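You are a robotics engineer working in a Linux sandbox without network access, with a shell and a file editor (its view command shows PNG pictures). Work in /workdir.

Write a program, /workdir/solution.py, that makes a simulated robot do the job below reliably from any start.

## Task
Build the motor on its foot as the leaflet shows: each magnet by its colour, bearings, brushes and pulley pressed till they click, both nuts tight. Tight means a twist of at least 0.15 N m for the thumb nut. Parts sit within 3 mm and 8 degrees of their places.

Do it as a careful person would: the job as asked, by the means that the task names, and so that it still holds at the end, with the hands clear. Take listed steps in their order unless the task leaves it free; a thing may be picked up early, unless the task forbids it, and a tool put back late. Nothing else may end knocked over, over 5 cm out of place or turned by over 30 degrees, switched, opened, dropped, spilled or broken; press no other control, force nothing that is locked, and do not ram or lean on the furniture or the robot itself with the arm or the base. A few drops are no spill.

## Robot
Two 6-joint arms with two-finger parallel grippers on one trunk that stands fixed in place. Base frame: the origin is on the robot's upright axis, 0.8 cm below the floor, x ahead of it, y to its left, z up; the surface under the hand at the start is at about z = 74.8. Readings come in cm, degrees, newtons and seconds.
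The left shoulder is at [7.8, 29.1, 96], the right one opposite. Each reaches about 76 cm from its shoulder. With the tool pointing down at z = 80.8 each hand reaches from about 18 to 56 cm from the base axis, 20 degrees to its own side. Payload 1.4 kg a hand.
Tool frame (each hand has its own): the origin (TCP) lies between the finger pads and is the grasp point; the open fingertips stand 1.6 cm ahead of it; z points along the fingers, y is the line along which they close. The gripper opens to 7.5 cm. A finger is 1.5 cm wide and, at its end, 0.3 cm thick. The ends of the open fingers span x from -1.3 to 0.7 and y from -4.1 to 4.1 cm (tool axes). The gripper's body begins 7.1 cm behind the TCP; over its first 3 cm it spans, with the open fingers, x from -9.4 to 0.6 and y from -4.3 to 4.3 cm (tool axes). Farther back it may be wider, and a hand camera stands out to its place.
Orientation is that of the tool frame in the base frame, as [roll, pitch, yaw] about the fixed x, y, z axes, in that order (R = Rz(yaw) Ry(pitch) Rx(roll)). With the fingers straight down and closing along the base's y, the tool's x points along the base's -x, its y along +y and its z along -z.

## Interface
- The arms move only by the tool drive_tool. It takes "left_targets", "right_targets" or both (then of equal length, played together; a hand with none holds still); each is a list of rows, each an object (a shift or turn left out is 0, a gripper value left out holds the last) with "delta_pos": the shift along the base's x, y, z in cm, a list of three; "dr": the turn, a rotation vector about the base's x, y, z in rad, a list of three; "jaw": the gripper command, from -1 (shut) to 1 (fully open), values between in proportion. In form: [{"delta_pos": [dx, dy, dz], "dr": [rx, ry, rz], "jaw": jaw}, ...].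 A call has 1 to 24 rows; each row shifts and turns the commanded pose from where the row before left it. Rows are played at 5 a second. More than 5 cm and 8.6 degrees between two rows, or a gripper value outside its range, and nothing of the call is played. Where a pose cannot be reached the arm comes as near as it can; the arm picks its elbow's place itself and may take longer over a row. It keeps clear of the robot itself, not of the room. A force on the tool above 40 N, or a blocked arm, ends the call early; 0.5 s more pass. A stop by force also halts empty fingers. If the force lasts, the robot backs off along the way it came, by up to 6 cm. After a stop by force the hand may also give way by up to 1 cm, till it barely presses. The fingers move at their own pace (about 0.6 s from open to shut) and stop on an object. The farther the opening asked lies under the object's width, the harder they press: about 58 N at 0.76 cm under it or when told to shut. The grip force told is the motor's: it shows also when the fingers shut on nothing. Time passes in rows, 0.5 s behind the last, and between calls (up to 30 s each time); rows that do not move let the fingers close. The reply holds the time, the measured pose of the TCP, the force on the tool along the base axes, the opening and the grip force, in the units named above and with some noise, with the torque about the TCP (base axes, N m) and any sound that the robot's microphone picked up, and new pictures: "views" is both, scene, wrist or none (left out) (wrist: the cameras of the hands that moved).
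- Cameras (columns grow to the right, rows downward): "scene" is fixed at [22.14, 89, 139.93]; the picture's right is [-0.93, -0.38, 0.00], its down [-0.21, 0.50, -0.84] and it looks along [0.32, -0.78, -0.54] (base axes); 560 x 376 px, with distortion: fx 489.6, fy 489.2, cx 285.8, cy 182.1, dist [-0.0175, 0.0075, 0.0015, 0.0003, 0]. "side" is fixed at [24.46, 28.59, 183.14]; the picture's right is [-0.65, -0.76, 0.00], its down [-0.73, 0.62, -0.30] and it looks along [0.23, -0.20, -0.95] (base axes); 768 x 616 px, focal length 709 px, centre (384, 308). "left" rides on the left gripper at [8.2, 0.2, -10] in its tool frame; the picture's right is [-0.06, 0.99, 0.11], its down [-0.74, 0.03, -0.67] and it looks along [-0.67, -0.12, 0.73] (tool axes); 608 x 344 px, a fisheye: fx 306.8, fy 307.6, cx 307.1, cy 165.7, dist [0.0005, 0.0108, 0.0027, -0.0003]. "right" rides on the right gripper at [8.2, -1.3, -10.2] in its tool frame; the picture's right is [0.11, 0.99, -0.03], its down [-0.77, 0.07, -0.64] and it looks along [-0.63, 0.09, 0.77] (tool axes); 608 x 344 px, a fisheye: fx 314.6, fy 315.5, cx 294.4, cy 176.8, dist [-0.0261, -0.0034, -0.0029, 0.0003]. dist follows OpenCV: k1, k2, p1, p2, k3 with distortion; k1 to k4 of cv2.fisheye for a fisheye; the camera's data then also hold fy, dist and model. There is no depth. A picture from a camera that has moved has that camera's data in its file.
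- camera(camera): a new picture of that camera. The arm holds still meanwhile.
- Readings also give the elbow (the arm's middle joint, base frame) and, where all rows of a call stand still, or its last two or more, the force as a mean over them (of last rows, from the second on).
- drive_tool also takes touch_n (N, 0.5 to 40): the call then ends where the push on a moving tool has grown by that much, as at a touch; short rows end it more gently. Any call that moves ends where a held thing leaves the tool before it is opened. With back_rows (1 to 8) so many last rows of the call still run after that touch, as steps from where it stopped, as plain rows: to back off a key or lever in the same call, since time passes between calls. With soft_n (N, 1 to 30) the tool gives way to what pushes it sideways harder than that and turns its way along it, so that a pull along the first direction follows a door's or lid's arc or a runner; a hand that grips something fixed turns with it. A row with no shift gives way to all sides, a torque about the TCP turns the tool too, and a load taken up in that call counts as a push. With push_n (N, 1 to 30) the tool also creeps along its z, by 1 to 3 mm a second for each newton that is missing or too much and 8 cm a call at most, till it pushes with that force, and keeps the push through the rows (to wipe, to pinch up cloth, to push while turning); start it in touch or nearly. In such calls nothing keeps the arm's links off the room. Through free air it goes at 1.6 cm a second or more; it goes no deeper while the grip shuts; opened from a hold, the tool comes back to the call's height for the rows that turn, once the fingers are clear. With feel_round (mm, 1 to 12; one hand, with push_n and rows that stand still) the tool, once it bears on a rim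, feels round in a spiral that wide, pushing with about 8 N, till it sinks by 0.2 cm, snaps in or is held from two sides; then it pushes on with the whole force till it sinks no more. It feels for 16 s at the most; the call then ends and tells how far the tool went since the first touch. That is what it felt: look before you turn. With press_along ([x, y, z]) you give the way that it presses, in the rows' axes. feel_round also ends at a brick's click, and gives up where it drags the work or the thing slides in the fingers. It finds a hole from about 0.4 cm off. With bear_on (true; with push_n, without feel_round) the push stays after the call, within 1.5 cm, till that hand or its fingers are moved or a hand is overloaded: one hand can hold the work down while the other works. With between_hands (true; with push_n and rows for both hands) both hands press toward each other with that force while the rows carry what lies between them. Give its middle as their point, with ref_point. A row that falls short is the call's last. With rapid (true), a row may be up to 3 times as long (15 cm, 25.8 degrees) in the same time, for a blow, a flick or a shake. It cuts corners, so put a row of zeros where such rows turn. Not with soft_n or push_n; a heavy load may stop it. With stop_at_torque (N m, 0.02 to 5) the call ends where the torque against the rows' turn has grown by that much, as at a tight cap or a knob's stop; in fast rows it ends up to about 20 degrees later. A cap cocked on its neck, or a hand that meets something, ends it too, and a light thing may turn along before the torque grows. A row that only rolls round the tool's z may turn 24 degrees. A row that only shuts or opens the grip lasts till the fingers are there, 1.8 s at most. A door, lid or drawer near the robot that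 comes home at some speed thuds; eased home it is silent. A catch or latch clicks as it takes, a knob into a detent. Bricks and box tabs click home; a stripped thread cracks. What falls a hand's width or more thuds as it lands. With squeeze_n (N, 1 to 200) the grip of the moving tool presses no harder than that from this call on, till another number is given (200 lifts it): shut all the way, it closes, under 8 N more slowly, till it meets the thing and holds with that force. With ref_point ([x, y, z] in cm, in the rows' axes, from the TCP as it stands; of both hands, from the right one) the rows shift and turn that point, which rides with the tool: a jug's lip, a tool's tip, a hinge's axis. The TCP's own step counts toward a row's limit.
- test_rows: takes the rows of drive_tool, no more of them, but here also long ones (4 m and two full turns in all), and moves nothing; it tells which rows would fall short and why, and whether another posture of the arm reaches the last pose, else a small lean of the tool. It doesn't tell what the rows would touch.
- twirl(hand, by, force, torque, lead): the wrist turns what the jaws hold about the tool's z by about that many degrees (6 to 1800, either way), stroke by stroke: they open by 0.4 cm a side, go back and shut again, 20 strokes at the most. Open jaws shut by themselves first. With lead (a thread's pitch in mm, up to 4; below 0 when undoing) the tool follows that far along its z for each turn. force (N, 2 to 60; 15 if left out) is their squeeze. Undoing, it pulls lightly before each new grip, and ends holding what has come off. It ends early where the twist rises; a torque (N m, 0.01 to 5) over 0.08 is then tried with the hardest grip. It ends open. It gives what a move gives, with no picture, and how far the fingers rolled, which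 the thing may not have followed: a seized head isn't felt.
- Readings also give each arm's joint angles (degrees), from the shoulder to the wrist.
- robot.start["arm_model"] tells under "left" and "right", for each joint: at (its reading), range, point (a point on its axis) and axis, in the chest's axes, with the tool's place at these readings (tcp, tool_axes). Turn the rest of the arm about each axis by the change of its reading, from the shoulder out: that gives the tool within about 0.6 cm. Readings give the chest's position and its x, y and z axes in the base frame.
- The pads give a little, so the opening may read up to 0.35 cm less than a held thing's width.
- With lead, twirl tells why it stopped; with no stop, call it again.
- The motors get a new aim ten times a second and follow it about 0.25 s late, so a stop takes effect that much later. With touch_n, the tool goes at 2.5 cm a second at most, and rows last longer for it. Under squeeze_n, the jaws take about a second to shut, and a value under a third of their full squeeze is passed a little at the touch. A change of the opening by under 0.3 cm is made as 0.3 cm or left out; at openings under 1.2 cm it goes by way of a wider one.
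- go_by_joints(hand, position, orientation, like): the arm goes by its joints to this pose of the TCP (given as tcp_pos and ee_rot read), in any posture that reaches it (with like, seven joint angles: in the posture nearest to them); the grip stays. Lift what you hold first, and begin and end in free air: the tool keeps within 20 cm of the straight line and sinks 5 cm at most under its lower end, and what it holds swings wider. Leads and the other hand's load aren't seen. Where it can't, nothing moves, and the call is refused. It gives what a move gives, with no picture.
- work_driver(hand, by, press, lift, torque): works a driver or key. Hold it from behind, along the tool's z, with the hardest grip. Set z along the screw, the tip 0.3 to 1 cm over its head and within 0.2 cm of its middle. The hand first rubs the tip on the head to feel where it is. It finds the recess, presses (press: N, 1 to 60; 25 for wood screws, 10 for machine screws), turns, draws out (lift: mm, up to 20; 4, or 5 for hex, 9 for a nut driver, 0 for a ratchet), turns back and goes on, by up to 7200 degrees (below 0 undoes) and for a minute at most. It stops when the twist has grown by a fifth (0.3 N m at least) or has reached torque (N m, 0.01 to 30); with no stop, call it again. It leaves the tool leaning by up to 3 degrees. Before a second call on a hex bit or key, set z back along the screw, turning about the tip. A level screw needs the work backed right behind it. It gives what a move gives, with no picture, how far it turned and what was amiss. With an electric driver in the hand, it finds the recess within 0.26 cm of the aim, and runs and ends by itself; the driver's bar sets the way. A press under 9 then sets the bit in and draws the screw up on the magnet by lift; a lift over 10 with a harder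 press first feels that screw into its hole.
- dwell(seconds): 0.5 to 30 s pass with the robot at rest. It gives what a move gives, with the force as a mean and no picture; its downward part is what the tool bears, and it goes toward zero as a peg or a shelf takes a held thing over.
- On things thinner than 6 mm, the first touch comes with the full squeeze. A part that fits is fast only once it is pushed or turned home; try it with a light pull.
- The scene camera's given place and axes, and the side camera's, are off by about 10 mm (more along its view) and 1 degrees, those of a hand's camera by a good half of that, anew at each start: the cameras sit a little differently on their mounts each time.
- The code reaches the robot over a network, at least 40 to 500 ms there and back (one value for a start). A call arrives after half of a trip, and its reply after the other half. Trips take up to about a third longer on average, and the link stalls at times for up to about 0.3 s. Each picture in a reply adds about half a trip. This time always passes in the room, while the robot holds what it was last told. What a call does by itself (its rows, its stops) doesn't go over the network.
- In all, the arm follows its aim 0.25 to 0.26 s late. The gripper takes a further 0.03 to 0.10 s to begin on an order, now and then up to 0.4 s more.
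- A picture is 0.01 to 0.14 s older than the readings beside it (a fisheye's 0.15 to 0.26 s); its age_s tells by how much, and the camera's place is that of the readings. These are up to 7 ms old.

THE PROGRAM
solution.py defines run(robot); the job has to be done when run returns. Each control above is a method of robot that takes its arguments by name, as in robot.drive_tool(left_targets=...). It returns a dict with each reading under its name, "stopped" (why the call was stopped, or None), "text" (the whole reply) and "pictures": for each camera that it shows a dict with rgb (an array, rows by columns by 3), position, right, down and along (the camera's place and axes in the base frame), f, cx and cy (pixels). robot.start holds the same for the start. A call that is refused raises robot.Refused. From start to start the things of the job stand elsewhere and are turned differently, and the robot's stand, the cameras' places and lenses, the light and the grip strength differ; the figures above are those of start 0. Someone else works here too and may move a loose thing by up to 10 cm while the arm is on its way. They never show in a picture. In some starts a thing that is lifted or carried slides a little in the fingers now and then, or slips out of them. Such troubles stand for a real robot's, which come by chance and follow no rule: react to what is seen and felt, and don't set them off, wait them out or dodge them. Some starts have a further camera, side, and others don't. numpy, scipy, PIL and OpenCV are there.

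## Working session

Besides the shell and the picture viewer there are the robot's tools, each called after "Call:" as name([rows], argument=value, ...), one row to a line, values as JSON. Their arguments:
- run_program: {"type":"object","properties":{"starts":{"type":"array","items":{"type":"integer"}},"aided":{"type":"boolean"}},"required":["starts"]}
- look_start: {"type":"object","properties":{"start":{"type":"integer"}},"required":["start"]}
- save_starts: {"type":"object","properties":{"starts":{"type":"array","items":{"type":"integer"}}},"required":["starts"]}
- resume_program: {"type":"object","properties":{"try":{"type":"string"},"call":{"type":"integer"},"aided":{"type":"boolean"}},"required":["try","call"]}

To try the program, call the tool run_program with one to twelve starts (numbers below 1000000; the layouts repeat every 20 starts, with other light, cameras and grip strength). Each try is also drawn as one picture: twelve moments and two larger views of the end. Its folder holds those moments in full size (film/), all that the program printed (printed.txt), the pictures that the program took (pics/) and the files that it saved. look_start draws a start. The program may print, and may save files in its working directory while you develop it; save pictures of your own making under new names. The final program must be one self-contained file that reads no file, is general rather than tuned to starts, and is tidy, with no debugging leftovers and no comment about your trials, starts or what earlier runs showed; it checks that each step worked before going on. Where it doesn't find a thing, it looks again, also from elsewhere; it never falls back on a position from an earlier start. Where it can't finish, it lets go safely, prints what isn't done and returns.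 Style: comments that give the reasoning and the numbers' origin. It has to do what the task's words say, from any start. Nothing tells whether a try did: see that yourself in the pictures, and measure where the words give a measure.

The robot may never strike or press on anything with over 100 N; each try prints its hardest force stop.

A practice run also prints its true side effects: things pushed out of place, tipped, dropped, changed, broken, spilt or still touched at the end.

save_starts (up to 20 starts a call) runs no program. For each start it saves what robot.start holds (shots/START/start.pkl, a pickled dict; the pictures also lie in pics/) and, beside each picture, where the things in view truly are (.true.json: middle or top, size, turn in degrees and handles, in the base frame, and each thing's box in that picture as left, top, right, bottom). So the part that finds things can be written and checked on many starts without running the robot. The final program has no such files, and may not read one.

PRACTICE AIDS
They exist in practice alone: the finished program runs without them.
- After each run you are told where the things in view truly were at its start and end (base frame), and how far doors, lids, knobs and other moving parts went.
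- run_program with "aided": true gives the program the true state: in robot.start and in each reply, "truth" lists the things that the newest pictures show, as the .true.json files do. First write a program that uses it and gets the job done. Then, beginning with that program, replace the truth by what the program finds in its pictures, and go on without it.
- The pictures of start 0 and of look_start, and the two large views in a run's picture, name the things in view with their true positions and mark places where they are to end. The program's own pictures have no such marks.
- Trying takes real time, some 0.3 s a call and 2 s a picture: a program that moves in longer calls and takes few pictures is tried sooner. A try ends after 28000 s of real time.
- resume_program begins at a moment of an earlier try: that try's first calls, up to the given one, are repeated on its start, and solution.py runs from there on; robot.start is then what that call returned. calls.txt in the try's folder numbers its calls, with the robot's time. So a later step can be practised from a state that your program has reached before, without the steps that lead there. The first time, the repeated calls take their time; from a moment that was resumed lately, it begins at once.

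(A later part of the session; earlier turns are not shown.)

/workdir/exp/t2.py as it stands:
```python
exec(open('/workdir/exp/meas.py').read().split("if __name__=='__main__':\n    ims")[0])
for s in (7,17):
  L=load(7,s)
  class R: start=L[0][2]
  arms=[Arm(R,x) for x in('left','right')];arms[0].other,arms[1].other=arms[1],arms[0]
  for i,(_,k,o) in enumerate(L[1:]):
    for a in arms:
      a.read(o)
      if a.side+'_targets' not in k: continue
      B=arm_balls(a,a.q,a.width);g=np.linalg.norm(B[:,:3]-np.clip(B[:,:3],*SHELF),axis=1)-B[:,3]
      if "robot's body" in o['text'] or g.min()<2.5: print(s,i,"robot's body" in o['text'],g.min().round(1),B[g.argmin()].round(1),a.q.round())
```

```bash
cd /workdir && cat src/i_find.py
```

```text
# ---------------------------------------------------------------- finding the parts

# Mean and spread of each material's log brightness, red over green and green over blue, all against the table's.
COLOURS = {
    "dark": ((-0.6, 0.12, -0.21), (0.4, 0.07, 0.08)), "steel": ((-0.35, 0.1, -0.13), (0.42, 0.09, 0.08)),
    "light": ((0.25, 0.11, -0.22), (0.28, 0.06, 0.06)), "cream": ((0.22, 0.14, -0.11), (0.28, 0.05, 0.06)),
    "red": ((-0.65, 1.1, -0.13), (0.35, 0.27, 0.18)), "blue": ((-0.25, -0.36, -0.75), (0.32, 0.16, 0.18)),
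    "brass": ((-0.15, 0.3, 0.48), (0.38, 0.08, 0.18)), "yellow": ((0.2, 0.3, 0.9), (0.36, 0.1, 0.25)),
    "copper": ((-0.4, 0.75, 0.4), (0.4, 0.18, 0.28)), "orange": ((0.0, 0.44, 0.02), (0.3, 0.13, 0.1)),
    "wood": ((0.0, 0.34, 0.18), (0.4, 0.06, 0.09))}
CHANNEL = {name: k for k, name in enumerate(COLOURS)}
# The colour that gives a part away, and how many there are.
KIT = {"foot": ("dark", 1), "block": ("wood", 1), "can": ("steel", 1), "armature": ("copper", 1), "shield": ("light", 1),
       "fan": ("cream", 1), "red magnet": ("red", 1), "blue magnet": ("blue", 1), "pulley": ("dark", 1),
       "bearing": ("orange", 2), "nut": ("brass", 2), "brush": ("yellow", 2), "spacer": ("brass", 1)}

SURE, LIKELY = 0.47, 0.36              # ratings of a match, from 0 to 1; by chance things reach some 0.3


def likeness(misses):
    """Near 1 within two spreads, and a half at 2.8."""
    return 1 / (1 + ((misses ** 2).sum(-1) / 8) ** 3)


def faces(kind):
    """The ways in which a part may lie, each with the turns about the upright that look different."""
    up, over, side, back, edge = (about(axis, turn) for axis, turn in [([1, 0, 0], a) for a in (0, 180, 90, -90)] + [([0, 1, 0], 90)])
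    full, half = range(0, 360, 15), range(0, 180, 15)
    return {"foot": [(up, half), (up, full[12:])], "block": [(up, half), (up, full[12:])], "shield": [(up, half), (over, half)],
            "magnet": [(side, half), (up, full), (back, half)], "brush": [(side, full), (edge, full), (up, half[::2]), (over, half[::2])],
            "armature": [(up, [0]), (about([1, 0, 0], 68), full), (about([1, 0, 0], 108), full)], "fan": [(up, [0, 15, 30]), (over, [0])],
            "nut": [(up, [0]), (over, [0]), (side, full[::2])]}.get(kind.split()[-1], [(up, [0]), (side, half)])


class Finder:
    """Looks for parts in registered views: colour suggests places, the outline picks the pose, the edges confirm it."""
    CELL = 4                           # map cells to a cell of the search

    def __init__(self, room, views, known, near=None, effort=1):
        self.table, self.views, self.known, self.near, self.effort = room.table, views, [], near, effort
        self.rejected = []
        self.cells = self.table.points(np.stack(np.meshgrid(*(np.arange(0, n, self.CELL) for n in MAP_SIZE)), -1) + 1.5)
        # What is dropped may come to lie on the foot's plate or on the block.
        for body in (body for body in known if body.kind in ("foot", "block")):
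            self.cells[body.covers(self.cells), 2] += body.shape.prisms[1].high * body.scale
        self.free = {view: self.unblocked(view) for view in views}
        self.maps = [self.materials(view) for view in views]
        self.votes = {height: [self.voters(view, height) for view in views] for height in (0.6, 1.8, 5.0)}
        # Parts lie in gaps of the bare table that are less than 16 cm wide; the leaflet and the room are wider.
        bare = np.pad((self.table.weight[::self.CELL, ::self.CELL] > 0).astype(np.uint8), 20)
        bare = cv2.morphologyEx(bare, cv2.MORPH_OPEN, disc(2))
        for body in known:
            self.explain(body)
        wide = cv2.dilate(cv2.erode((self.share(-1, 0.6) > 0.6).astype(np.uint8), disc(16)), disc(22))
        self.on_table = cv2.morphologyEx(bare, cv2.MORPH_CLOSE, disc(16))[20:-20, 20:-20] > wide
        if near is not None:
            self.on_table &= np.linalg.norm(self.cells - near, axis=-1) < 16

    def unblocked(self, view):
        """1 where a view shows neither its own hand nor the other arm."""
        free, other, (tool, width) = view.free, view.arm.other, view.other_hand
        balls = arm_balls(other, other.kin.solve(tool)[0], width, loaded=False)
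        for offset, uv, radius in zip(balls[:, :3] - view.T[:3, 3], view.project(balls[:, :3]), balls[:, 3]):
            if unit(offset) @ view.T[:3, 2] > 0.2:
                cv2.circle(free, tuple(map(int, uv)), int((1.25 * radius + 0.3) * view.lens.focal[0] / np.linalg.norm(offset)), 0, -1)
        return free

    def materials(self, view):
        """For each pixel, in 255ths, how like each material it is, and last how unlike the table."""
        logs = np.log(blur(view.rgb.astype(np.float32), 0.6) + 8)
        tint = tints(logs) - self.table.tint[view.arm.side]
        bare = (np.abs(tint[..., 0]) < 0.06) * (np.abs(tint[..., 1]) < 0.2) * self.free[view]
        light, share = (cv2.resize(blur(cv2.resize(a.astype(np.float32), None, fx=1 / 8, fy=1 / 8, interpolation=cv2.INTER_AREA), 6), a.shape[::-1])
                        for a in (bare * logs[..., 1], bare))
        bright = logs[..., 1] - (light + 0.01 * light.sum() / (share.sum() + 1e-6)) / (share + 0.01)
        colour = np.dstack([bright, tint @ np.linalg.inv([[-0.4, 1], [0.6, 0.3]])]).astype(np.float32)
        # The table's grain is redder than its ground, and shadows make it darker.
        thing = 1 - likeness((np.dstack([bright, tint]) - [-0.06, 0, 0.06]) / [0.13, 0.028, 0.075])
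        layers = [likeness((colour - np.float32(mean)) / np.float32(width)) * thing for mean, width in COLOURS.values()]
        for metal in ("steel", "brass", "copper"):
            layers[CHANNEL[metal]] = np.maximum(layers[CHANNEL[metal]], np.clip(5 * bright - 1.1, 0, 0.5))       # it may glare
        return (255 * np.array([*layers, thing]) * self.free[view]).astype(np.uint8)

    def pixels(self, view, points):
        uv = view.project(points).round().astype(np.int32)
        return np.clip(uv[..., 1], 0, view.lens.shape[0] - 1), np.clip(uv[..., 0], 0, view.lens.shape[1] - 1)

    def voters(self, view, height):
        pixels = self.pixels(view, self.cells + height * UP)
        return pixels, self.free[view][pixels] / (1 + (np.linalg.norm(self.cells - view.T[:3, 3], axis=-1) / 45) ** 6).astype(np.float32)

    def explain(self, body):
        """Takes a body's own pixels out of the search."""
        self.known.append(body)
        own = [CHANNEL[prism.colour] for prism in body.shape.prisms]
        for view, maps in zip(self.views, self.maps):
            mask = np.zeros(view.lens.shape, np.uint8)
            if unit(body.middle() - view.T[:3, 3]) @ view.T[:3, 2] > 0.3:
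                for prism in body.shape.prisms:
                    cv2.fillConvexPoly(mask, cv2.convexHull(view.project(body.world(prism.corners())).round().astype(np.int32)), 1)
                rows, columns = cv2.dilate(mask, disc(2)).nonzero()
                maps[:, rows, columns] = maps[:, rows, columns] * (1 - maps[own][:, rows, columns].max(0) / 255)
                maps[-1, rows, columns] = 0

    def share(self, channel, height):
        """For each cell, the share of the views that show a material at some height over it."""
        votes = self.votes[height]
        return sum(maps[channel][pixels] * weight for maps, (pixels, weight) in zip(self.maps, votes)) / (sum(w for _, w in votes) + 0.1) / 255

    def places(self, kind, channel, count):
        """Points on the table where most views show a patch of a material that has the part's size."""
        radius = np.sort(np.ptp(SHAPES[kind].box, axis=0))[1] / 2 * GRID / self.CELL
        merit = np.zeros(self.cells.shape[:2], np.float32)
        for height in (height for height in self.votes if height < SHAPES[kind].box[1, 2]):
            share = self.share(channel, height) ** 2 * self.on_table
            merit = np.maximum(merit, blur(share, 0.5 * radius) - blur(share, 1.3 * radius + 1))
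        found = []
        while len(found) < count and merit.max() > (0.2 / self.effort * found[0][0] if found else 0.005):
            found.append((merit.max(), self.cells.reshape(-1, 3)[merit.argmax()]))
            merit[np.linalg.norm(self.cells - found[-1][1], axis=-1) < radius * self.CELL / GRID + 1] = 0
        return [place for _, place in found]

    def witnesses(self, body, count=3):
        """The views that show a place best."""
        points = body.corners()[::3] * 0.7 + 0.3 * body.middle()
        merits = [unhidden(view, points, self.known).mean() / ((view.T[:3, 3] - body.middle()) ** 2).sum() for view in self.views]
        return [k for k in np.argsort(merits)[:-count - 1:-1] if merits[k] > 0.25 * max(merits)]

    def overlap(self, body, which, shifts):
        """For each shift of the body, the share that its outline and colours have in common with what is seen there."""
        common, joint, size = np.zeros(len(shifts)), np.full(len(shifts), 5.0), 26
        for k in which:
            view, maps, eye = self.views[k], self.maps[k], self.views[k].T[:3, 3]
            axes = np.linalg.svd((body.middle() - eye)[None])[2][1:]
            steps = np.linspace(-1, 1, size) * (np.abs((body.corners() - body.middle()) @ axes.T).max() * 1.25 + 0.25)
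            points = body.middle() + np.stack(np.meshgrid(steps, steps), -1).reshape(-1, 2) @ axes
            rays = unit(points - eye)
            depths = body.entries(eye, rays)
            inside = np.isfinite(depths.min(0))
            points[inside] = eye + rays[inside] * depths.min(0)[inside, None]
            outside = cv2.distanceTransform((~inside).reshape(size, size).astype(np.uint8), cv2.DIST_L2, 3).ravel()
            seen = unhidden(view, points, self.known)
            channels = np.array([CHANNEL[prism.colour] for prism in body.shape.prisms])[depths.argmin(0)[inside & seen]]
            own, round_about = (self.pixels(view, points[chosen & seen] + shifts[:, None]) for chosen in (inside, (outside > 0) & (outside < 3.2)))
            within, beyond = (maps[(np.unique(channels)[:, None, None], *pixels)].max(0, initial=0) for pixels in (own, round_about))
            common += (0.8 * maps[(channels, *own)] + 0.2 * within).sum(1) / 255
            joint += len(channels) + (0.7 * beyond + 0.3 * maps[-1][round_about]).sum(1) / 255
        return common / joint

    def guesses(self, kind, scale, place):
        """For each face that the part may lie on, its likeliest pose near a place, with the overlap and the views."""
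        reach = 0.35 * SHAPES[kind].radius + 0.5
        shifts = np.array(list(itertools.product(*[np.linspace(-reach, reach, 11)] * 2, [0])))
        for face, turns in faces(kind):
            trials, which = [], None
            for turn in turns:
                body = Body(kind, pose(about(UP, turn) @ face), scale)
                body.T = shifted(grounded(body, place[2]), (place - body.middle()) * [1, 1, 0])
                which = which or self.witnesses(body)
                shares = self.overlap(body, which, shifts)
                trials.append((shares.max(), body.at(shifted(body.T, shifts[shares.argmax()])), which))
            _, body, _ = max(trials, key=lambda trial: trial[0])
            # The patch may have been one end of the part, so the best guess can move on.
            shares = self.overlap(body, which, 0.7 * shifts)
            yield shares.max(), body.at(shifted(body.T, 0.7 * shifts[shares.argmax()])), which

    def marks(self, foot):
        """Only its red and blue marks tell the foot's sides apart: this is below 0 if the views show them the other way round."""
        points, votes = foot.world([[x, y, 1.25] for y in (-3.54, 3.54) for x in (-1.3, 0, 1.3)]), 0.0
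        for view, maps in zip(self.views, self.maps):
            red, blue = (maps[CHANNEL[colour]][self.pixels(view, points)].astype(float) for colour in ("red", "blue"))
            votes += (red - blue) * unhidden(view, points, self.known) @ np.repeat([1, -1], 3)
        return votes

    def confirm(self, body, which, sizing=False):
        """Fits a guess to the edges, and rates it by both outline and edges."""
        views = [self.views[k] for k in which]
        basis = on_table(0 if is_round(body) and upright(body) else 7, 0.12 + 0.05 * body.shape.radius)
        for _ in range(3 * sizing):
            body.scale *= Fit([body], views, basis, self.known, zoom=0.04).size
        fit = Fit([body], views, basis, self.known, rounds=4, zoom=0.015)
        if body.kind == "foot" and self.marks(body) < 0:
            body.T = body.T @ pose(about(UP, 180))
        body.info = (self.overlap(body, which, np.zeros((1, 3)))[0], fit.support)
        # A true part shows a third of its edges or more. Its plain underside has few that could be missed, so it has to fit better.
        return math.sqrt(body.info[0] * fit.support) * min(3 * fit.support, 1) * (0.8 if body.T[2, 2] < -0.7 else 1)

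    def fits_in(self, body):
        inner = 0.8 * body.corners() + 0.2 * body.middle()
        return all(other.distance(inner).min() > (-0.45 if other.kind == "block" else -0.15)
                   and np.linalg.norm(other.middle() - body.middle()) > 1.2 for other in self.known)

    def search(self, kind, scale, count):
        """Likely parts of a kind, as pairs of rating and body. Without a scale, their size is measured too."""
        # In some light a part's colour is off; once most parts are known, whatever else isn't table is worth a try too.
        more = 4 * self.effort * (len(self.known) > 12 and self.near is None)
        places, found = self.places(kind, CHANNEL[KIT[kind][0]], count + 4 + more), []
        for place in self.places(kind, -1, more) + [self.near] * (self.near is not None):
            if all(np.linalg.norm(place - other) > 1 for other in places):
                places.append(place)
        for block in (body for body in self.known if body.kind == "block" and body.T[2, 2] > 0 and kind == "brush"):
            hollows = block.world([[POCKET, 0, 0.6], *([x, 0, 0.8] for x in SLOTS)])
            places = [*hollows, *(place for place in places if np.linalg.norm((hollows - place)[:, :2], axis=1).min() > 1.5)]
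        for place in places:
            guesses = list(self.guesses(kind, scale or 1.0, place))
            least = max(0.7 * max(share for share, _, _ in guesses), 0.2)
            rated = [(self.confirm(body, which, not scale), body) for share, body, which in guesses if share > least]
            found += sorted((pair for pair in rated if self.fits_in(pair[1])), key=lambda pair: pair[0])[-1:]
            if sum(merit > 0.55 for merit, _ in found) >= count:
                break
        return found

    def collect(self, wanted, scale, ratings=(SURE, LIKELY)):
        """Finds what it can of a list of kinds. Where two kinds claim one place, the better match has it."""
        wanted, found = list(wanted), []
        for least in ratings:
            rated = [pair for kind in dict.fromkeys(wanted) for pair in self.search(kind, scale, wanted.count(kind))]
            for merit, body in sorted(rated, key=lambda pair: -pair[0]):
                if merit > least and body.kind in wanted and self.fits_in(body):
                    wanted.remove(body.kind)
                    found.append(body)
                    self.explain(body)
                    body.merit = merit
                elif self.fits_in(body):
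                    self.rejected.append((merit, body))
        return found
```

```bash
cd /workdir && cat src/m_job.py
```

```text
# ---------------------------------------------------------------- the job

SHAFT_TOP, STUD_TOP = 10.88, 9.55
TRIES = 8


def heading(arm, near):
    return near + signed_angle(-compass(near)[0], arm.tool()[:3, 0], UP)


class Job(Fitter):
    def on(self, kind, x=0.0, y=0.0, z=0.0, turn=0.0):
        """A pose given in the axes and nominal lengths of a part of the motor."""
        return self.fitted(kind).T @ pose(about(UP, turn), np.array([x, y, z]) * self.scale)

    def fitted(self, kind):
        return next(body for body in self.motor if body.kind == kind)

    def bring(self, kind, seats, rise, liking=little_lean):
        """Fetches a part and holds it 2 cm above where its way into one of the seats begins, rise above that seat.

        The chosen seat is returned as a function, since it moves along when the motor is pushed.
        """
        foot, bodies = self.motor[0], [body for body in self.loose() if body.kind == kind]
        if not bodies:
            raise Failure(f"no {kind} is found")
        body = min(bodies, key=lambda body: (not upright(body), np.linalg.norm(body.T[:2, 3] - seats[0, :2, 3])))
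        arm = self.fetch(body, seats, rise * self.scale, liking)
        seat = inverse(foot.T) @ self.best_goal(arm, seats, liking(arm, seats @ inverse(arm.hold)), rise * self.scale)
        self.go(arm, shifted(foot.T @ seat @ inverse(arm.hold), (rise * self.scale + 2) * UP))
        self.look_at_motor(arm)
        return arm, body, lambda: foot.T @ seat

    def lead(self, arm, seat, kind, *mouth, depth=0.15, home=False, guided=False):
        """Leads the held part, turned as in its seat, through a point of a part of the motor."""
        target = self.fitted(kind)
        self.enter(arm, lambda: pose(seat()[:3, :3], target.world(mouth)), target, depth, seat() if home else None, guided)

    def find_parts(self):
        if not self.table.weight.any():
            self.take_stock(self.survey())
        self.look_again()
        if not self.motor:
            raise Failure("no foot is found")

    def place_foot(self):
        """Drags the foot to where both hands work well. How it is turned only matters till both magnets are on it."""
        foot, most = self.motor[0], 30 * (len(self.motor) < 4)
        for limit, content in ((3, 1.0), (10, 2.0), (30, 4.0), (30, 6.0)):
            now = awkwardness(self.arms, foot.T, most)
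            if now < content:
                return
            t0 = time.time()
            drag = Drag(self.room, self.arms, self.motor, min(limit, most), self.rng)
            say("drag", "%.1f" % drag.cost, drag.way[5][:2, 3], drag.way[-1][:2, 3], "%.0f" % signed_angle(np.eye(3)[0], drag.way[-1][:3, 0], UP), "w %.1f" % drag.grasp.width, [b.kind for b in drag.blockers], "%.0fs" % (time.time() - t0))
            if awkwardness(self.arms, drag.way[-1], most) > now - 1:
                continue
            self.put_aside(drag.blockers, drag.balls)
            arm, start = drag.grasp.arm, foot.T
            if self.room.arm_gaps(arm, arm_balls(arm, drag.angles, OPEN)).min() < 2:
                self.park(arm.other)
            try:
                self.pinch(drag.grasp)
                self.glide(arm, *drag.way[1:] @ inverse(arm.hold), step=1.2, free=False)
                say("  dragged", arm.force, difference(arm.tool() @ arm.hold, drag.way[-1]) * [57, 57, 57, 1, 1, 1])
                self.let_go(arm, 1.5, 3)
            finally:
                foot.T = resting(foot, self.table.z)
                for body in self.motor[1:]:
                    body.T = foot.T @ inverse(start) @ body.T
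            self.find_motor()

    def fit_lower_bearing(self):
        arm, body, seat = self.bring("bearing", spun(self.on("foot", z=1.73)), 0.45)
        clicks = self.clicks()
        self.lead(arm, seat, "foot", 0, 0, 2.2, depth=0.1)
        self.let_go(arm, 0.6, 1.5)
        self.click_home(body, seat, clicks, 0.8, 1.3)

    def try_magnet(self, arm, seat):
        """Rubs the held magnet over its seat, and tells whether it snaps on; it does so within about half a millimetre."""
        clicks, point, rubs = self.clicks(), np.array([0, 2, 0]) * self.scale, 0
        # The shoulder lowers it on a slant, so it is centred somewhere between its seat and the top of the boss beside that.
        for height in (0.2, 0.45, 0.0, 0.6, 0.3):
            self.offer(arm, lambda: shifted(seat(), height * UP), self.motor[0], point, 0.05, height + 0.7)
            if self.clicks() <= clicks:
                self.look_at_motor(arm)
                say("  magnet at", apply(arm.held.T, point) - apply(seat(), point), difference(arm.held.T, seat())[:3] * 57, tr(arm.held.kind))
                arm.wiggle()
            if self.clicks() <= clicks:
                self.look_at_motor(arm, 0.1)
                say("  magnet at", apply(arm.held.T, point) - apply(seat(), point), difference(arm.held.T, seat())[:3] * 57)
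                miss = apply(arm.held.T, point) - apply(seat(), point)
                rubs += miss[2] < 0.25 and np.linalg.norm(miss) < 0.35
                # Should it snap on as it leaves, this pull is too weak to lift the foot.
                self.slide(arm, 0.7 * UP, 0.3, free=False)
            if self.clicks() > clicks or rubs == 2:
                break
        return self.clicks() > clicks

    def fit_magnet(self, kind, turn):
        """A magnet's ends look alike, but it only snaps on one way up. If it stays loose, it is turned end for end."""
        for trial in range(4):
            if trial == 2:
                self.find_motor()
            arm, body, seat = self.bring(kind, self.on("foot", z=1.6, turn=turn)[None], 0.1, needed_lean)
            if self.try_magnet(arm, seat):
                break
            if trial == 3:
                self.flaws.append(f"the {kind} stands in its place but hasn't snapped on")
                self.offer(arm, seat, self.motor[0])
                break
            # Let go 12 degrees short of lying, it sinks flat.
            sides = self.placings(body, [pose(about([1, 0, 0], tilt)) for tilt in (-78, 78)])
            stops = np.vstack([sides, self.stops(body)])
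            self.set_down(arm, stops, 3 * stops[:, 2, 2])
            if upright(body):
                self.set_down(self.fetch(body, sides, 0.0, any_lean), sides)
            body.tried, body.T = True, reversed_pose(body, body.T)
        self.let_go(arm, 0.8, 3)
        self.verify(arm, body, seat())

    def fit_armature(self):
        arm, body, seat = self.bring("armature", spun(self.on("foot", z=1.8)), 2.7)
        self.lead(arm, seat, "foot", 0, 0, 4.5)
        self.lead(arm, seat, "foot", 0, 0, 2.5, depth=0.05, home=True, guided=True)
        self.let_go(arm, 2.2, 4.5)
        self.verify(arm, body, seat())

    def onto_shaft(self, kind, height):
        arm, body, seat = self.bring(kind, spun(self.on("armature", z=height)), SHAFT_TOP - height)
        self.lead(arm, seat, "armature", 0, 0, SHAFT_TOP, home=True)
        return arm, body, pose(seat()[:3, :3], self.on("armature", z=height)[:3, 3])

    def fit_spacer(self):
        arm, body, seat = self.onto_shaft("spacer", 5.08)
        self.let_go(arm, 1.4, 6)
        self.verify(arm, body, seat)

    def fit_can(self):
        arm, body, seat = self.bring("can", spun(self.on("foot", z=1.6)), 10.8)
        self.glide(arm, shifted(seat() @ inverse(arm.hold), 7.3 * self.scale * UP), step=1.2)
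        self.look_at_motor(arm)
        self.lead(arm, seat, "armature", 0, 0, 5.08)
        self.lead(arm, seat, "foot", 0, 0, 6.0, home=True)
        self.let_go(arm, 2, 7)
        self.verify(arm, body, seat())

    def fit_shield(self):
        arm, body, seat = self.bring("shield", spun(self.on("foot", z=7.78), 2), 4.9)
        self.lead(arm, lambda: shifted(seat(), 3.3 * self.scale * UP), "armature", 0, 0, SHAFT_TOP, home=True)
        # The shield draws the shaft upright, but for the play in its hole.
        for kind, height in (("armature", 1.8), ("spacer", 6.88)):
            self.fitted(kind).T = self.on("foot", z=height)
        self.lead(arm, seat, "foot", 0, 0, STUD_TOP, home=True)
        self.let_go(arm, 2, 5)
        self.verify(arm, body, seat())
        self.sway = 0.7

    def fit_upper_bearing(self):
        clicks = self.clicks()
        arm, body, _ = self.onto_shaft("bearing", 7.1)
        self.let_go(arm, 0.6, 1.5)
        self.click_home(body, lambda: self.on("shield", z=0.84), clicks, 0.8, 1.3)
        self.sway = 0.25

    def fit_brush(self, y):
        def liking(arm, tools):
            # The shaft would just fit between the fingers, but they would catch on it as they come down.
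            clear = self.fitted("armature").distance(placed(tools, FINGER_BALLS * [1, 0, 1, 1])[..., :3]).min(1)
            return np.where(clear < 0.2, np.inf, needed_lean(arm, tools) + np.interp(clear, [0.2, 0.9], [15, 0]))

        arm, body, seat = self.bring("brush", spun(self.on("shield", y=y, z=-0.82), 2), 1.67, liking)
        clicks = self.clicks()
        self.lead(arm, lambda: shifted(seat(), 0.15 * UP), "shield", 0, y, 0.85, home=True)
        self.bear_down(arm, apply(arm.hold, UP), 26)
        self.let_go(arm, 0.6, 4)
        self.click_home(body, seat, clicks, 2.95, 0.0)

    def stroke(self, arm, nut, x):
        """The headings between which a hand can turn about a stud without touching anything but its nut."""
        headings = np.arange(-200, 201, 5.0)
        free = np.isfinite(rating(self.room, arm, downward(self.motor[0].world([x, 0, 9.15]), headings), 3.4, nut))
        run = max((list(group) for good, group in itertools.groupby(range(len(free)), free.__getitem__) if good), key=len, default=[0])
        return headings[run[-1]], headings[run[0]]

    def swing(self, arm, point, start, end, **options):
        headings = np.linspace(heading(arm, start), end, int(abs(end - start) / 7.5) + 2)[1:]
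        if arm.follow(list(arm.kin.solve(downward(point, headings))[0]), 5.0, **options):
            raise Failure("the hand was stopped as it turned")

    def gap_under(self, nut):
        return self.fitted("shield").local(nut.T[:3, 3])[2] - 0.85

    def turn_nut(self, nut, twist, gap=-np.inf):
        """Runs a nut down, stroke by stroke, till it resists with a twist (N m) or only a gap is left under it."""
        x = math.copysign(STUD, self.motor[0].local(nut.T[:3, 3])[0])
        # The hand with the longest stroke takes over, unless the one that holds the nut has two thirds of that.
        arm = max(self.arms, key=lambda arm: np.subtract(*self.stroke(arm, nut, x)) * (1.5 if arm.held else 1))
        first, last = self.stroke(arm, nut, x)
        if arm.other.held:
            self.let_go(arm.other, 1.2, 2)
        if first - last < 45:
            raise Failure("there is no room to turn the nut")
        say("turn nut", x, twist, gap, arm.side, first, last)
        self.park(arm.other)
        if not arm.held:
            self.go(arm, downward(nut.world([0, 0, 2]), [first])[0], 3.4)
            self.look_at_motor(arm)
        seen = False
        for _ in range(30):
            left = self.gap_under(nut)
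            if left < gap and seen:
                return
            if not arm.held:
                T = downward(nut.world([0, 0, 0.5]), [first])[0]
                self.glide(arm, T)
                arm.trim(T, across=0.2, along=0.15, tilt=4, tries=2)
                arm.grip(0)
                if arm.width < 1.2:
                    self.motor.remove(nut)
                    self.forget(nut)
                    raise Failure("the nut has come off its stud")
            arm.held, felt, out = None, 0.0, []
            now = start = heading(arm, first)
            while now > last and felt < twist:
                to = max(last, now - (360 if left > 0.25 else 20 if felt < 0.1 else 8))
                self.swing(arm, nut.world([0, 0, 0.5]), now, to, free=False, push=-3 * UP)
                now, felt = to, arm.torque[2] - arm.band(arm.q)[5] * STIFFNESS[5]
                out.append("%.0f/%.0f" % (100 * felt, 17.5 * (abs((arm.command - arm.q)[5]) - arm.band(arm.q)[5])))
            tip = nut.local(apply(arm.tool(), TIP))
            arm.grip(3.4)
            self.slide(arm, 1.5 * UP)
            views = [self.look_at_motor(arm, 0.1)]
            if felt < twist:
                self.swing(arm, nut.world([0, 0, 2]), now, first)
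                views.append(self.look_at_motor(arm))
            nut.T = self.on("foot", x, 0, self.motor[0].local(nut.T[:3, 3])[2] - 0.075 * (start - now) / 360)
            fit = widening_fit([nut], views, [spread(0, (0, 0, far)) for far in (0.1, 0.3)], self.room.without(nut), 0.35)
            nut.T, seen = shifted(nut.T, -min(self.gap_under(nut), 0) * UP), fit.support > 0.2
            say(" stroke", *out, "tip", tip, "gap %.2f" % (self.fitted("shield").local(nut.T[:3, 3])[2] - 0.85), "%.2f" % fit.support, self.clicks(), tr("shield"))
            if felt >= twist:
                return
        raise Failure("the nut doesn't come tight")

    def nut_on(self, x):
        return next((body for body in self.motor if body.kind == "nut" and x * self.motor[0].local(body.T[:3, 3])[0] > 0), None)

    def start_nut(self, x):
        """Puts a nut on its stud and runs it down nearly to the shield. Tightened alone, it would lever the shield up."""
        if not self.nut_on(x):
            strokes = {arm: self.stroke(arm, None, x) for arm in self.arms}

            def liking(arm, tools):
                first, last = strokes[arm]
                return (lean(tools) / 4) ** 2 + (200 / (first - last + 1)) ** 2 + 8 + 8 * tools[:, :3, 0] @ compass(first - 10)[0]

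            arm, nut, seat = self.bring("nut", spun(self.on("foot", x, 0, 9.15)), 0.4, liking)
            self.lead(arm, seat, "foot", x, 0, STUD_TOP)
            self.motor.append(nut)
        self.turn_nut(self.nut_on(x), 0.15, 0.14)

    def tighten_nuts(self):
        for twist in (0.1, 0.25, 0.25):
            for x in (-STUD, STUD):
                if not self.nut_on(x):
                    self.start_nut(x)
                self.turn_nut(self.nut_on(x), twist)

    def fit_fan(self):
        arm, body, seat = self.onto_shaft("fan", 7.6)
        self.let_go(arm, 0.7, 3.5)
        self.verify(arm, body, seat @ pose(about(UP, signed_angle(seat[:3, 0], body.T[:3, 0], UP))))

    def fit_pulley(self):
        clicks = self.clicks()
        arm, body, _ = self.onto_shaft("pulley", 9.85)
        self.bear_down(arm, apply(arm.hold, 0.7 * UP), 29)
        self.let_go(arm, 1, 3)
        self.click_home(body, lambda: self.on("armature", z=9.7), clicks, 1.4, 1.3)

    def free_hands(self):
        """Lays down on the table whatever the hands still hold."""
        for arm in self.arms:
            body = arm.held
            arm.held = None
            arm.grip()
            if body in self.loose() and arm.width > arm.grasp.width - 0.6:
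                arm.held = body
                self.set_down(arm, self.stops(body))
            elif body or arm.reply[arm.side + "_grip_force"] > 5:
                arm.grip(min(arm.width + 1, OPEN))
                if body in self.loose():
                    body.T = arm.tool() @ arm.hold
                    self.forget(body)

    def attempt(self, step, *details):
        for again in range(TRIES):
            try:
                if again:
                    self.free_hands()
                    if self.motor:
                        self.find_motor()
                        self.look_again()
                    if self.motor and again > 1:
                        with contextlib.suppress(Failure):
                            self.place_foot()
                step(*details)
                return True
            except Exception as trouble:               # whatever went wrong, a fresh look is the way on
                say("FAILURE" if isinstance(trouble, Failure) else "CRASH " + traceback.format_exc()[-400:], trouble, [f.name for f in traceback.extract_tb(trouble.__traceback__)][1:], tr(""))
                print(f"Trouble: {trouble}.")
        return False

    def steps(self):
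        return [("finding the parts", self.find_parts), ("placing the foot", self.place_foot),
                ("the lower bearing", self.fit_lower_bearing),
                ("the red magnet", self.fit_magnet, "red magnet", 180), ("the blue magnet", self.fit_magnet, "blue magnet", 0),
                ("the armature", self.fit_armature), ("the spacer", self.fit_spacer), ("the can", self.fit_can),
                ("the shield", self.fit_shield), ("the upper bearing", self.fit_upper_bearing),
                ("the first brush", self.fit_brush, WINDOW), ("the second brush", self.fit_brush, -WINDOW),
                ("the first nut", self.start_nut, STUD), ("the second nut", self.start_nut, -STUD),
                ("tightening the nuts", self.tighten_nuts), ("the fan", self.fit_fan), ("the pulley", self.fit_pulley)]

    def build(self):
        """Does the steps in the leaflet's order, as far as they work. Returns the names of those that are left."""
        steps = self.steps()
        while steps and self.attempt(*steps[0][1:]):
            steps.pop(0)
        # Two bearings, two magnets, two brushes and the pulley snap home.
        if not steps and not self.flaws and self.clicks() < 7:
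            self.flaws.append("a part that had snapped home was heard to come loose")
        return [step[0] for step in steps]

    def withdraw(self):
        """Lays down what the hands hold and takes them clear of the work."""
        for last in (False, False, True):
            with contextlib.suppress(Failure, self.robot.Refused):
                self.free_hands()
            # One arm may have to go before the other can.
            for arm in self.arms * 2:
                with contextlib.suppress(Failure, self.robot.Refused):
                    if last or not arm.held:
                        self.park(arm)


def run(robot):
    job = Job(robot)
    left = job.build()
    job.withdraw()
    print("Not done: " + "; ".join(job.flaws + left) + "." if job.flaws or left else "The motor is built.")
```

```bash
cd /workdir && cat off.py && cat /tmp/t2.py && cat exp/full.py && cat exp/dev.py && ls runs | tail -12 && ls runs/034_start49 | head -30
```

```text
import sys;sys.path.insert(0,'/workdir')
from ut import *
_s=''.join(open(f).read() for f in sorted(glob.glob('/workdir/src/*.py'))+['/workdir/exp/dev.py']);open('/tmp/allsrc.py','w').write(_s);exec(compile(_s,'/tmp/allsrc.py','exec'))
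def say(*a): print(*a)
def ck(n,s,name): return restore(rd(n,s)+f'/ck_{name}.pkl')
def zoom(v,bodies,half=None,n=400,P=None,draw=True,gam=.65):
    P=bodies[0].middle() if P is None else P;half=half or bodies[0].shape.radius*1.05
    c=v.T[:3,3];z=unit(P-c);x=unit(np.cross(z,UP));y=np.cross(z,x)
    g=np.linspace(-half,half,n);U,W=np.meshgrid(g,g)
    uv=v.project(P+U[...,None]*x+W[...,None]*y).astype(np.float32)
    im=cv2.remap(np.ascontiguousarray(v.rgb[:,:,::-1]),uv,None,cv2.INTER_LANCZOS4);im=(255*(im/255.)**gam).astype(np.uint8)
    for b in bodies if draw else ():
        p,_=b.edges(c);p=p[unhidden(v,p,[o for o in bodies if o is not b])]-c;p=p*(np.linalg.norm(P-c)/(p@z))[:,None]
        for a in (np.c_[p@x,p@y]/half+1)/2*(n-1): cv2.circle(im,tuple(int(k) for k in a*16),14,(255,0,255),-1,cv2.LINE_AA,4)
    return im
def mosaic(tb,V):
    S=np.zeros(MAP_SIZE[::-1]+(3,));W=np.zeros(MAP_SIZE[::-1])
    for v in V:
        uv,sh=tb.lookup(v);w=(cv2.remap(v.free,uv,None,cv2.INTER_LINEAR)>.99)*sh**6
        S+=cv2.remap(v.rgb,uv,None,cv2.INTER_LINEAR)*w[...,None];W+=w
    return np.ascontiguousarray((S/(W[...,None]+1e-30))[...,::-1].astype(np.uint8).transpose(1,0,2)[::-1,::-1])
def snapshot(n,s,k): return restore(glob.glob(rd(n,s)+f'/snap_{k:02d}_*')[0])
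def drawballs(im,v,P,half,B):
    c=v.T[:3,3];z=unit(P-c);x=unit(np.cross(z,UP));y=np.cross(z,x);n=len(im)
    p=B[:,:3]-c;k=np.linalg.norm(P-c)/(p@z);p=p*k[:,None]
    for a,r in zip((np.c_[p@x,p@y]/half+1)/2*(n-1),B[:,3]*k/half*n/2): cv2.circle(im,tuple(int(u) for u in a),int(abs(r)),(0,255,255),1,cv2.LINE_AA)
    return im
def joints(n,s,side,a,b,base=0):
    L=load(n,s);k=Kinematics(pickle.load(open(f'/workdir/shots/{s%20}/start.pkl','rb')),side);q0=None;c=np.zeros(6)
    for j in range(a-base,min(b-base+1,len(L))):
        nm,kk,o=L[j]
        if side+'_targets' not in kk: print(j+base,nm);continue
        q=np.array(o[side+'_joint angles'])[[0,1,3,4,5,6]]
        if q0 is None: q0=q;print(q0)
        else: c=c+sum(np.degrees(np.linalg.solve(k.jacobian(q),np.r_[r['dr'],r['delta_pos']])) for r in kk[side+'_targets'])
        print(j+base,len(kk[side+'_targets']),'c',' '.join('%5.1f'%x for x in c),' q',' '.join('%5.1f'%x for x in q-q0),'F',' '.join('%3.0f'%x for x in o[side+'_contact_force']))
exec(open('/workdir/exp/aid.py').read())
from tr import truth as _truth
def surveyed(s,fit=True):
    n=13 if s in(0,7,12,18) else 21;w,V=ck(n,s,'survey');T=_truth(s) if n==13 else pickle.load(open(rd(n,s)+'/truth.pkl','rb'))
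    for v in V: v.floats=None
    if fit: populate(w,V,T)
    return w,V,T
def nearest(V,b,n=3): return sorted([v for v in V if v.shows(v.project(b.middle()[None]))[0]],key=lambda v:np.linalg.norm(v.T[:3,3]-b.middle()))[:n]
SURVEYED=[*range(15),18]
def views_at(w,n,s,a,b,base=0):
    """rebuild the registered views of calls a..b"""
    import json
    L=load(n,s);cams=[i for i,l in enumerate(L) if l[0]=='camera']
    fs=sorted([f for f in glob.glob(rd(n,s)+'/pics/*.png') if not os.path.basename(f).startswith('000_')],key=lambda f:int(os.path.basename(f).split('_')[0]))[-len(cams):]
    out=[]
    for i,f in zip(cams,fs):
        if a<=i+base<=b:
            for arm in w.arms: arm.read([l[2] for l in L[:i] if 'left_ee_rot' in l[2]][-1]);arm.residue=np.zeros(6)
            arm=[x for x in w.arms if x.side==L[i][1]['camera']][0];assert arm.side in f
            J=json.load(open(f[:-3]+'json'));J['rgb']=cv2.imread(f)[:,:,::-1]
            v=View(arm,J);w.table.register(v);v.call=i+base;out.append(v)
    return out
import sys;sys.path.insert(0,'/workdir')
from off import *
import off
off.say=lambda *a:0
for s in SURVEYED:
    w,V,T=surveyed(s,False)
    w.room=Room(w.table);w.motor=[];w.last_seen=[];w.scale=None
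    t=time.time();w.take_stock(V)
    old=[Body(*b) for b in pickle.load(open(f'/tmp/found{s}.pkl','rb'))]
    d=[(b.kind,min([np.linalg.norm(b.middle()-o.middle())+abs(b.T[2,2]-o.T[2,2])+(b.kind in('block','foot'))*(1-b.T[:3,0]@o.T[:3,0]) for o in old if o.kind==b.kind],default=99)) for b in w.room.bodies]
    print(s,w.missing(),[(k,round(float(x),1)) for k,x in d if x>.4],'%.2f'%min(b.merit for b in w.room.bodies),'%.0fs'%(time.time()-t),flush=True)

def main(r):
    S=int(os.getcwd().split('_start')[1].split('_')[0]);n,k0=RES.get(S,(0,-1)) if r.start['clock']>0 or 'mock' in os.getcwd() else (0,-1)
    w=resume(r,n,'%02d'%k0) if n else Job(r)
    for k,(name,*step) in enumerate(w.steps()):
        if k<=k0 or k>LAST: continue
        say('=====',k,name)
        if not w.attempt(*step): print('GAVE UP',name);break
        checkpoint('%02d'%k,w)
    w.withdraw()
    print('clicks',w.clicks(),w.flaws)

import pickle, time, os, traceback, sys
np.set_printoptions(suppress=True, precision=2, linewidth=200)
class Log:
    def __init__(s, robot):
        s.r = robot; s.log = [("start", {}, robot.start)]; s.start = robot.start; s.Refused = robot.Refused; s.last = robot.start; s.truth=robot.start.get("truth")
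    def __getattr__(s, n):
        if n.startswith('__'): raise AttributeError(n)
        f = getattr(s.r, n)
        def g(**k):
            t = time.time()
            o = f(**k); o["wall"] = time.time() - t
            s.log.append((n, k, {a:b for a,b in o.items() if a!='pictures'}))
            if "left_tcp_pos" in o: s.last = o
            if o.get("truth"): s.truth=o["truth"]
            x=[l for l in o["text"].split("\n") if not l.startswith(("left_","right_","clock","chest","left joints","right joints"))]
            if any(x) and n!="camera": say("  TEXT",x,[k for k in o if k not in s.start and 'mean' not in k and 'joints allow' not in k and k!='wall'])
            return o
        return g
def say(*a):
    with open("say.txt","a") as f: print("#%d t%.0f"%(len(ROBOT.log)-1+BASE,ROBOT.last["clock"]),*a,file=f)
class P(pickle.Pickler):
    def persistent_id(s,o):
        if isinstance(o,Log): return ("robot",)
        if isinstance(o,Shape): return ("shape",[k for k in SHAPES if SHAPES[k] is o][0])
        if isinstance(o,type) and globals().get(o.__name__) is o and o.__module__==Log.__module__: return ("class",o.__name__)
class U(pickle.Unpickler):
    def persistent_load(s,p): return ROBOT if p[0]=="robot" else SHAPES[p[1]] if p[0]=="shape" else globals()[p[1]]
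def checkpoint(name,state):
    with open(f"ck_{name}.pkl","wb") as f: P(f).dump(state)
    say("CHECKPOINT",name)
def restore(path): return U(open(path,"rb")).load()
ROBOT=None;BASE=0
def run(robot):
    global ROBOT
    ROBOT = r = Log(robot)
    try: main(r)
    except Exception as e:
        say(traceback.format_exc()); print('CRASH',repr(e)[:150])
    finally: pickle.dump(r.log, open("log.pkl", "wb"))
KIND={'ball bearing':'bearing','black pulley':'pulley','blue magnet':'blue magnet','red magnet':'red magnet','brass spacer':'spacer','cooling fan':'fan','copper armature':'armature','end shield':'shield','motor foot':'foot','parts block':'block','steel motor can':'can','thumb nut':'nut','yellow carbon brush':'brush'}
def body_of(t,dz,scale):
    k=KIND[t['name']];R=about(UP,t['yaw'])@about([1,0,0],t['tilt']*(-1 if k=='red magnet' else 1))
    b=Body(k,pose(R),scale);b.T[:3,3]=np.array(t['centre'])-b.middle();b.T[2,3]+=t['foot_top_z'][0]+dz-b.corners()[:,2].min();return b
033_start55
033_start56
033_start58
034_start24
034_start25
034_start26
034_start28
034_start49
034_start51
034_start59
034_start73
034_start74
calls.txt
ck_00.pkl
ck_01.pkl
ck_02.pkl
ck_03.pkl
ck_04.pkl
ck_05.pkl
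ck_06.pkl
ck_07.pkl
ck_08.pkl
ck_09.pkl
ck_10.pkl
ck_11.pkl
ck_12.pkl
ck_13.pkl
ck_14.pkl
ck_15.pkl
ck_16.pkl
film
film.png
log.pkl
pics
printed.txt
say.txt
snap_01_bearing.pkl
snap_02_doneredmagnet.pkl
snap_03_donebluemagnet.pkl
snap_04_armature.pkl
snap_05_armature.pkl
snap_06_donearmature.pkl
```

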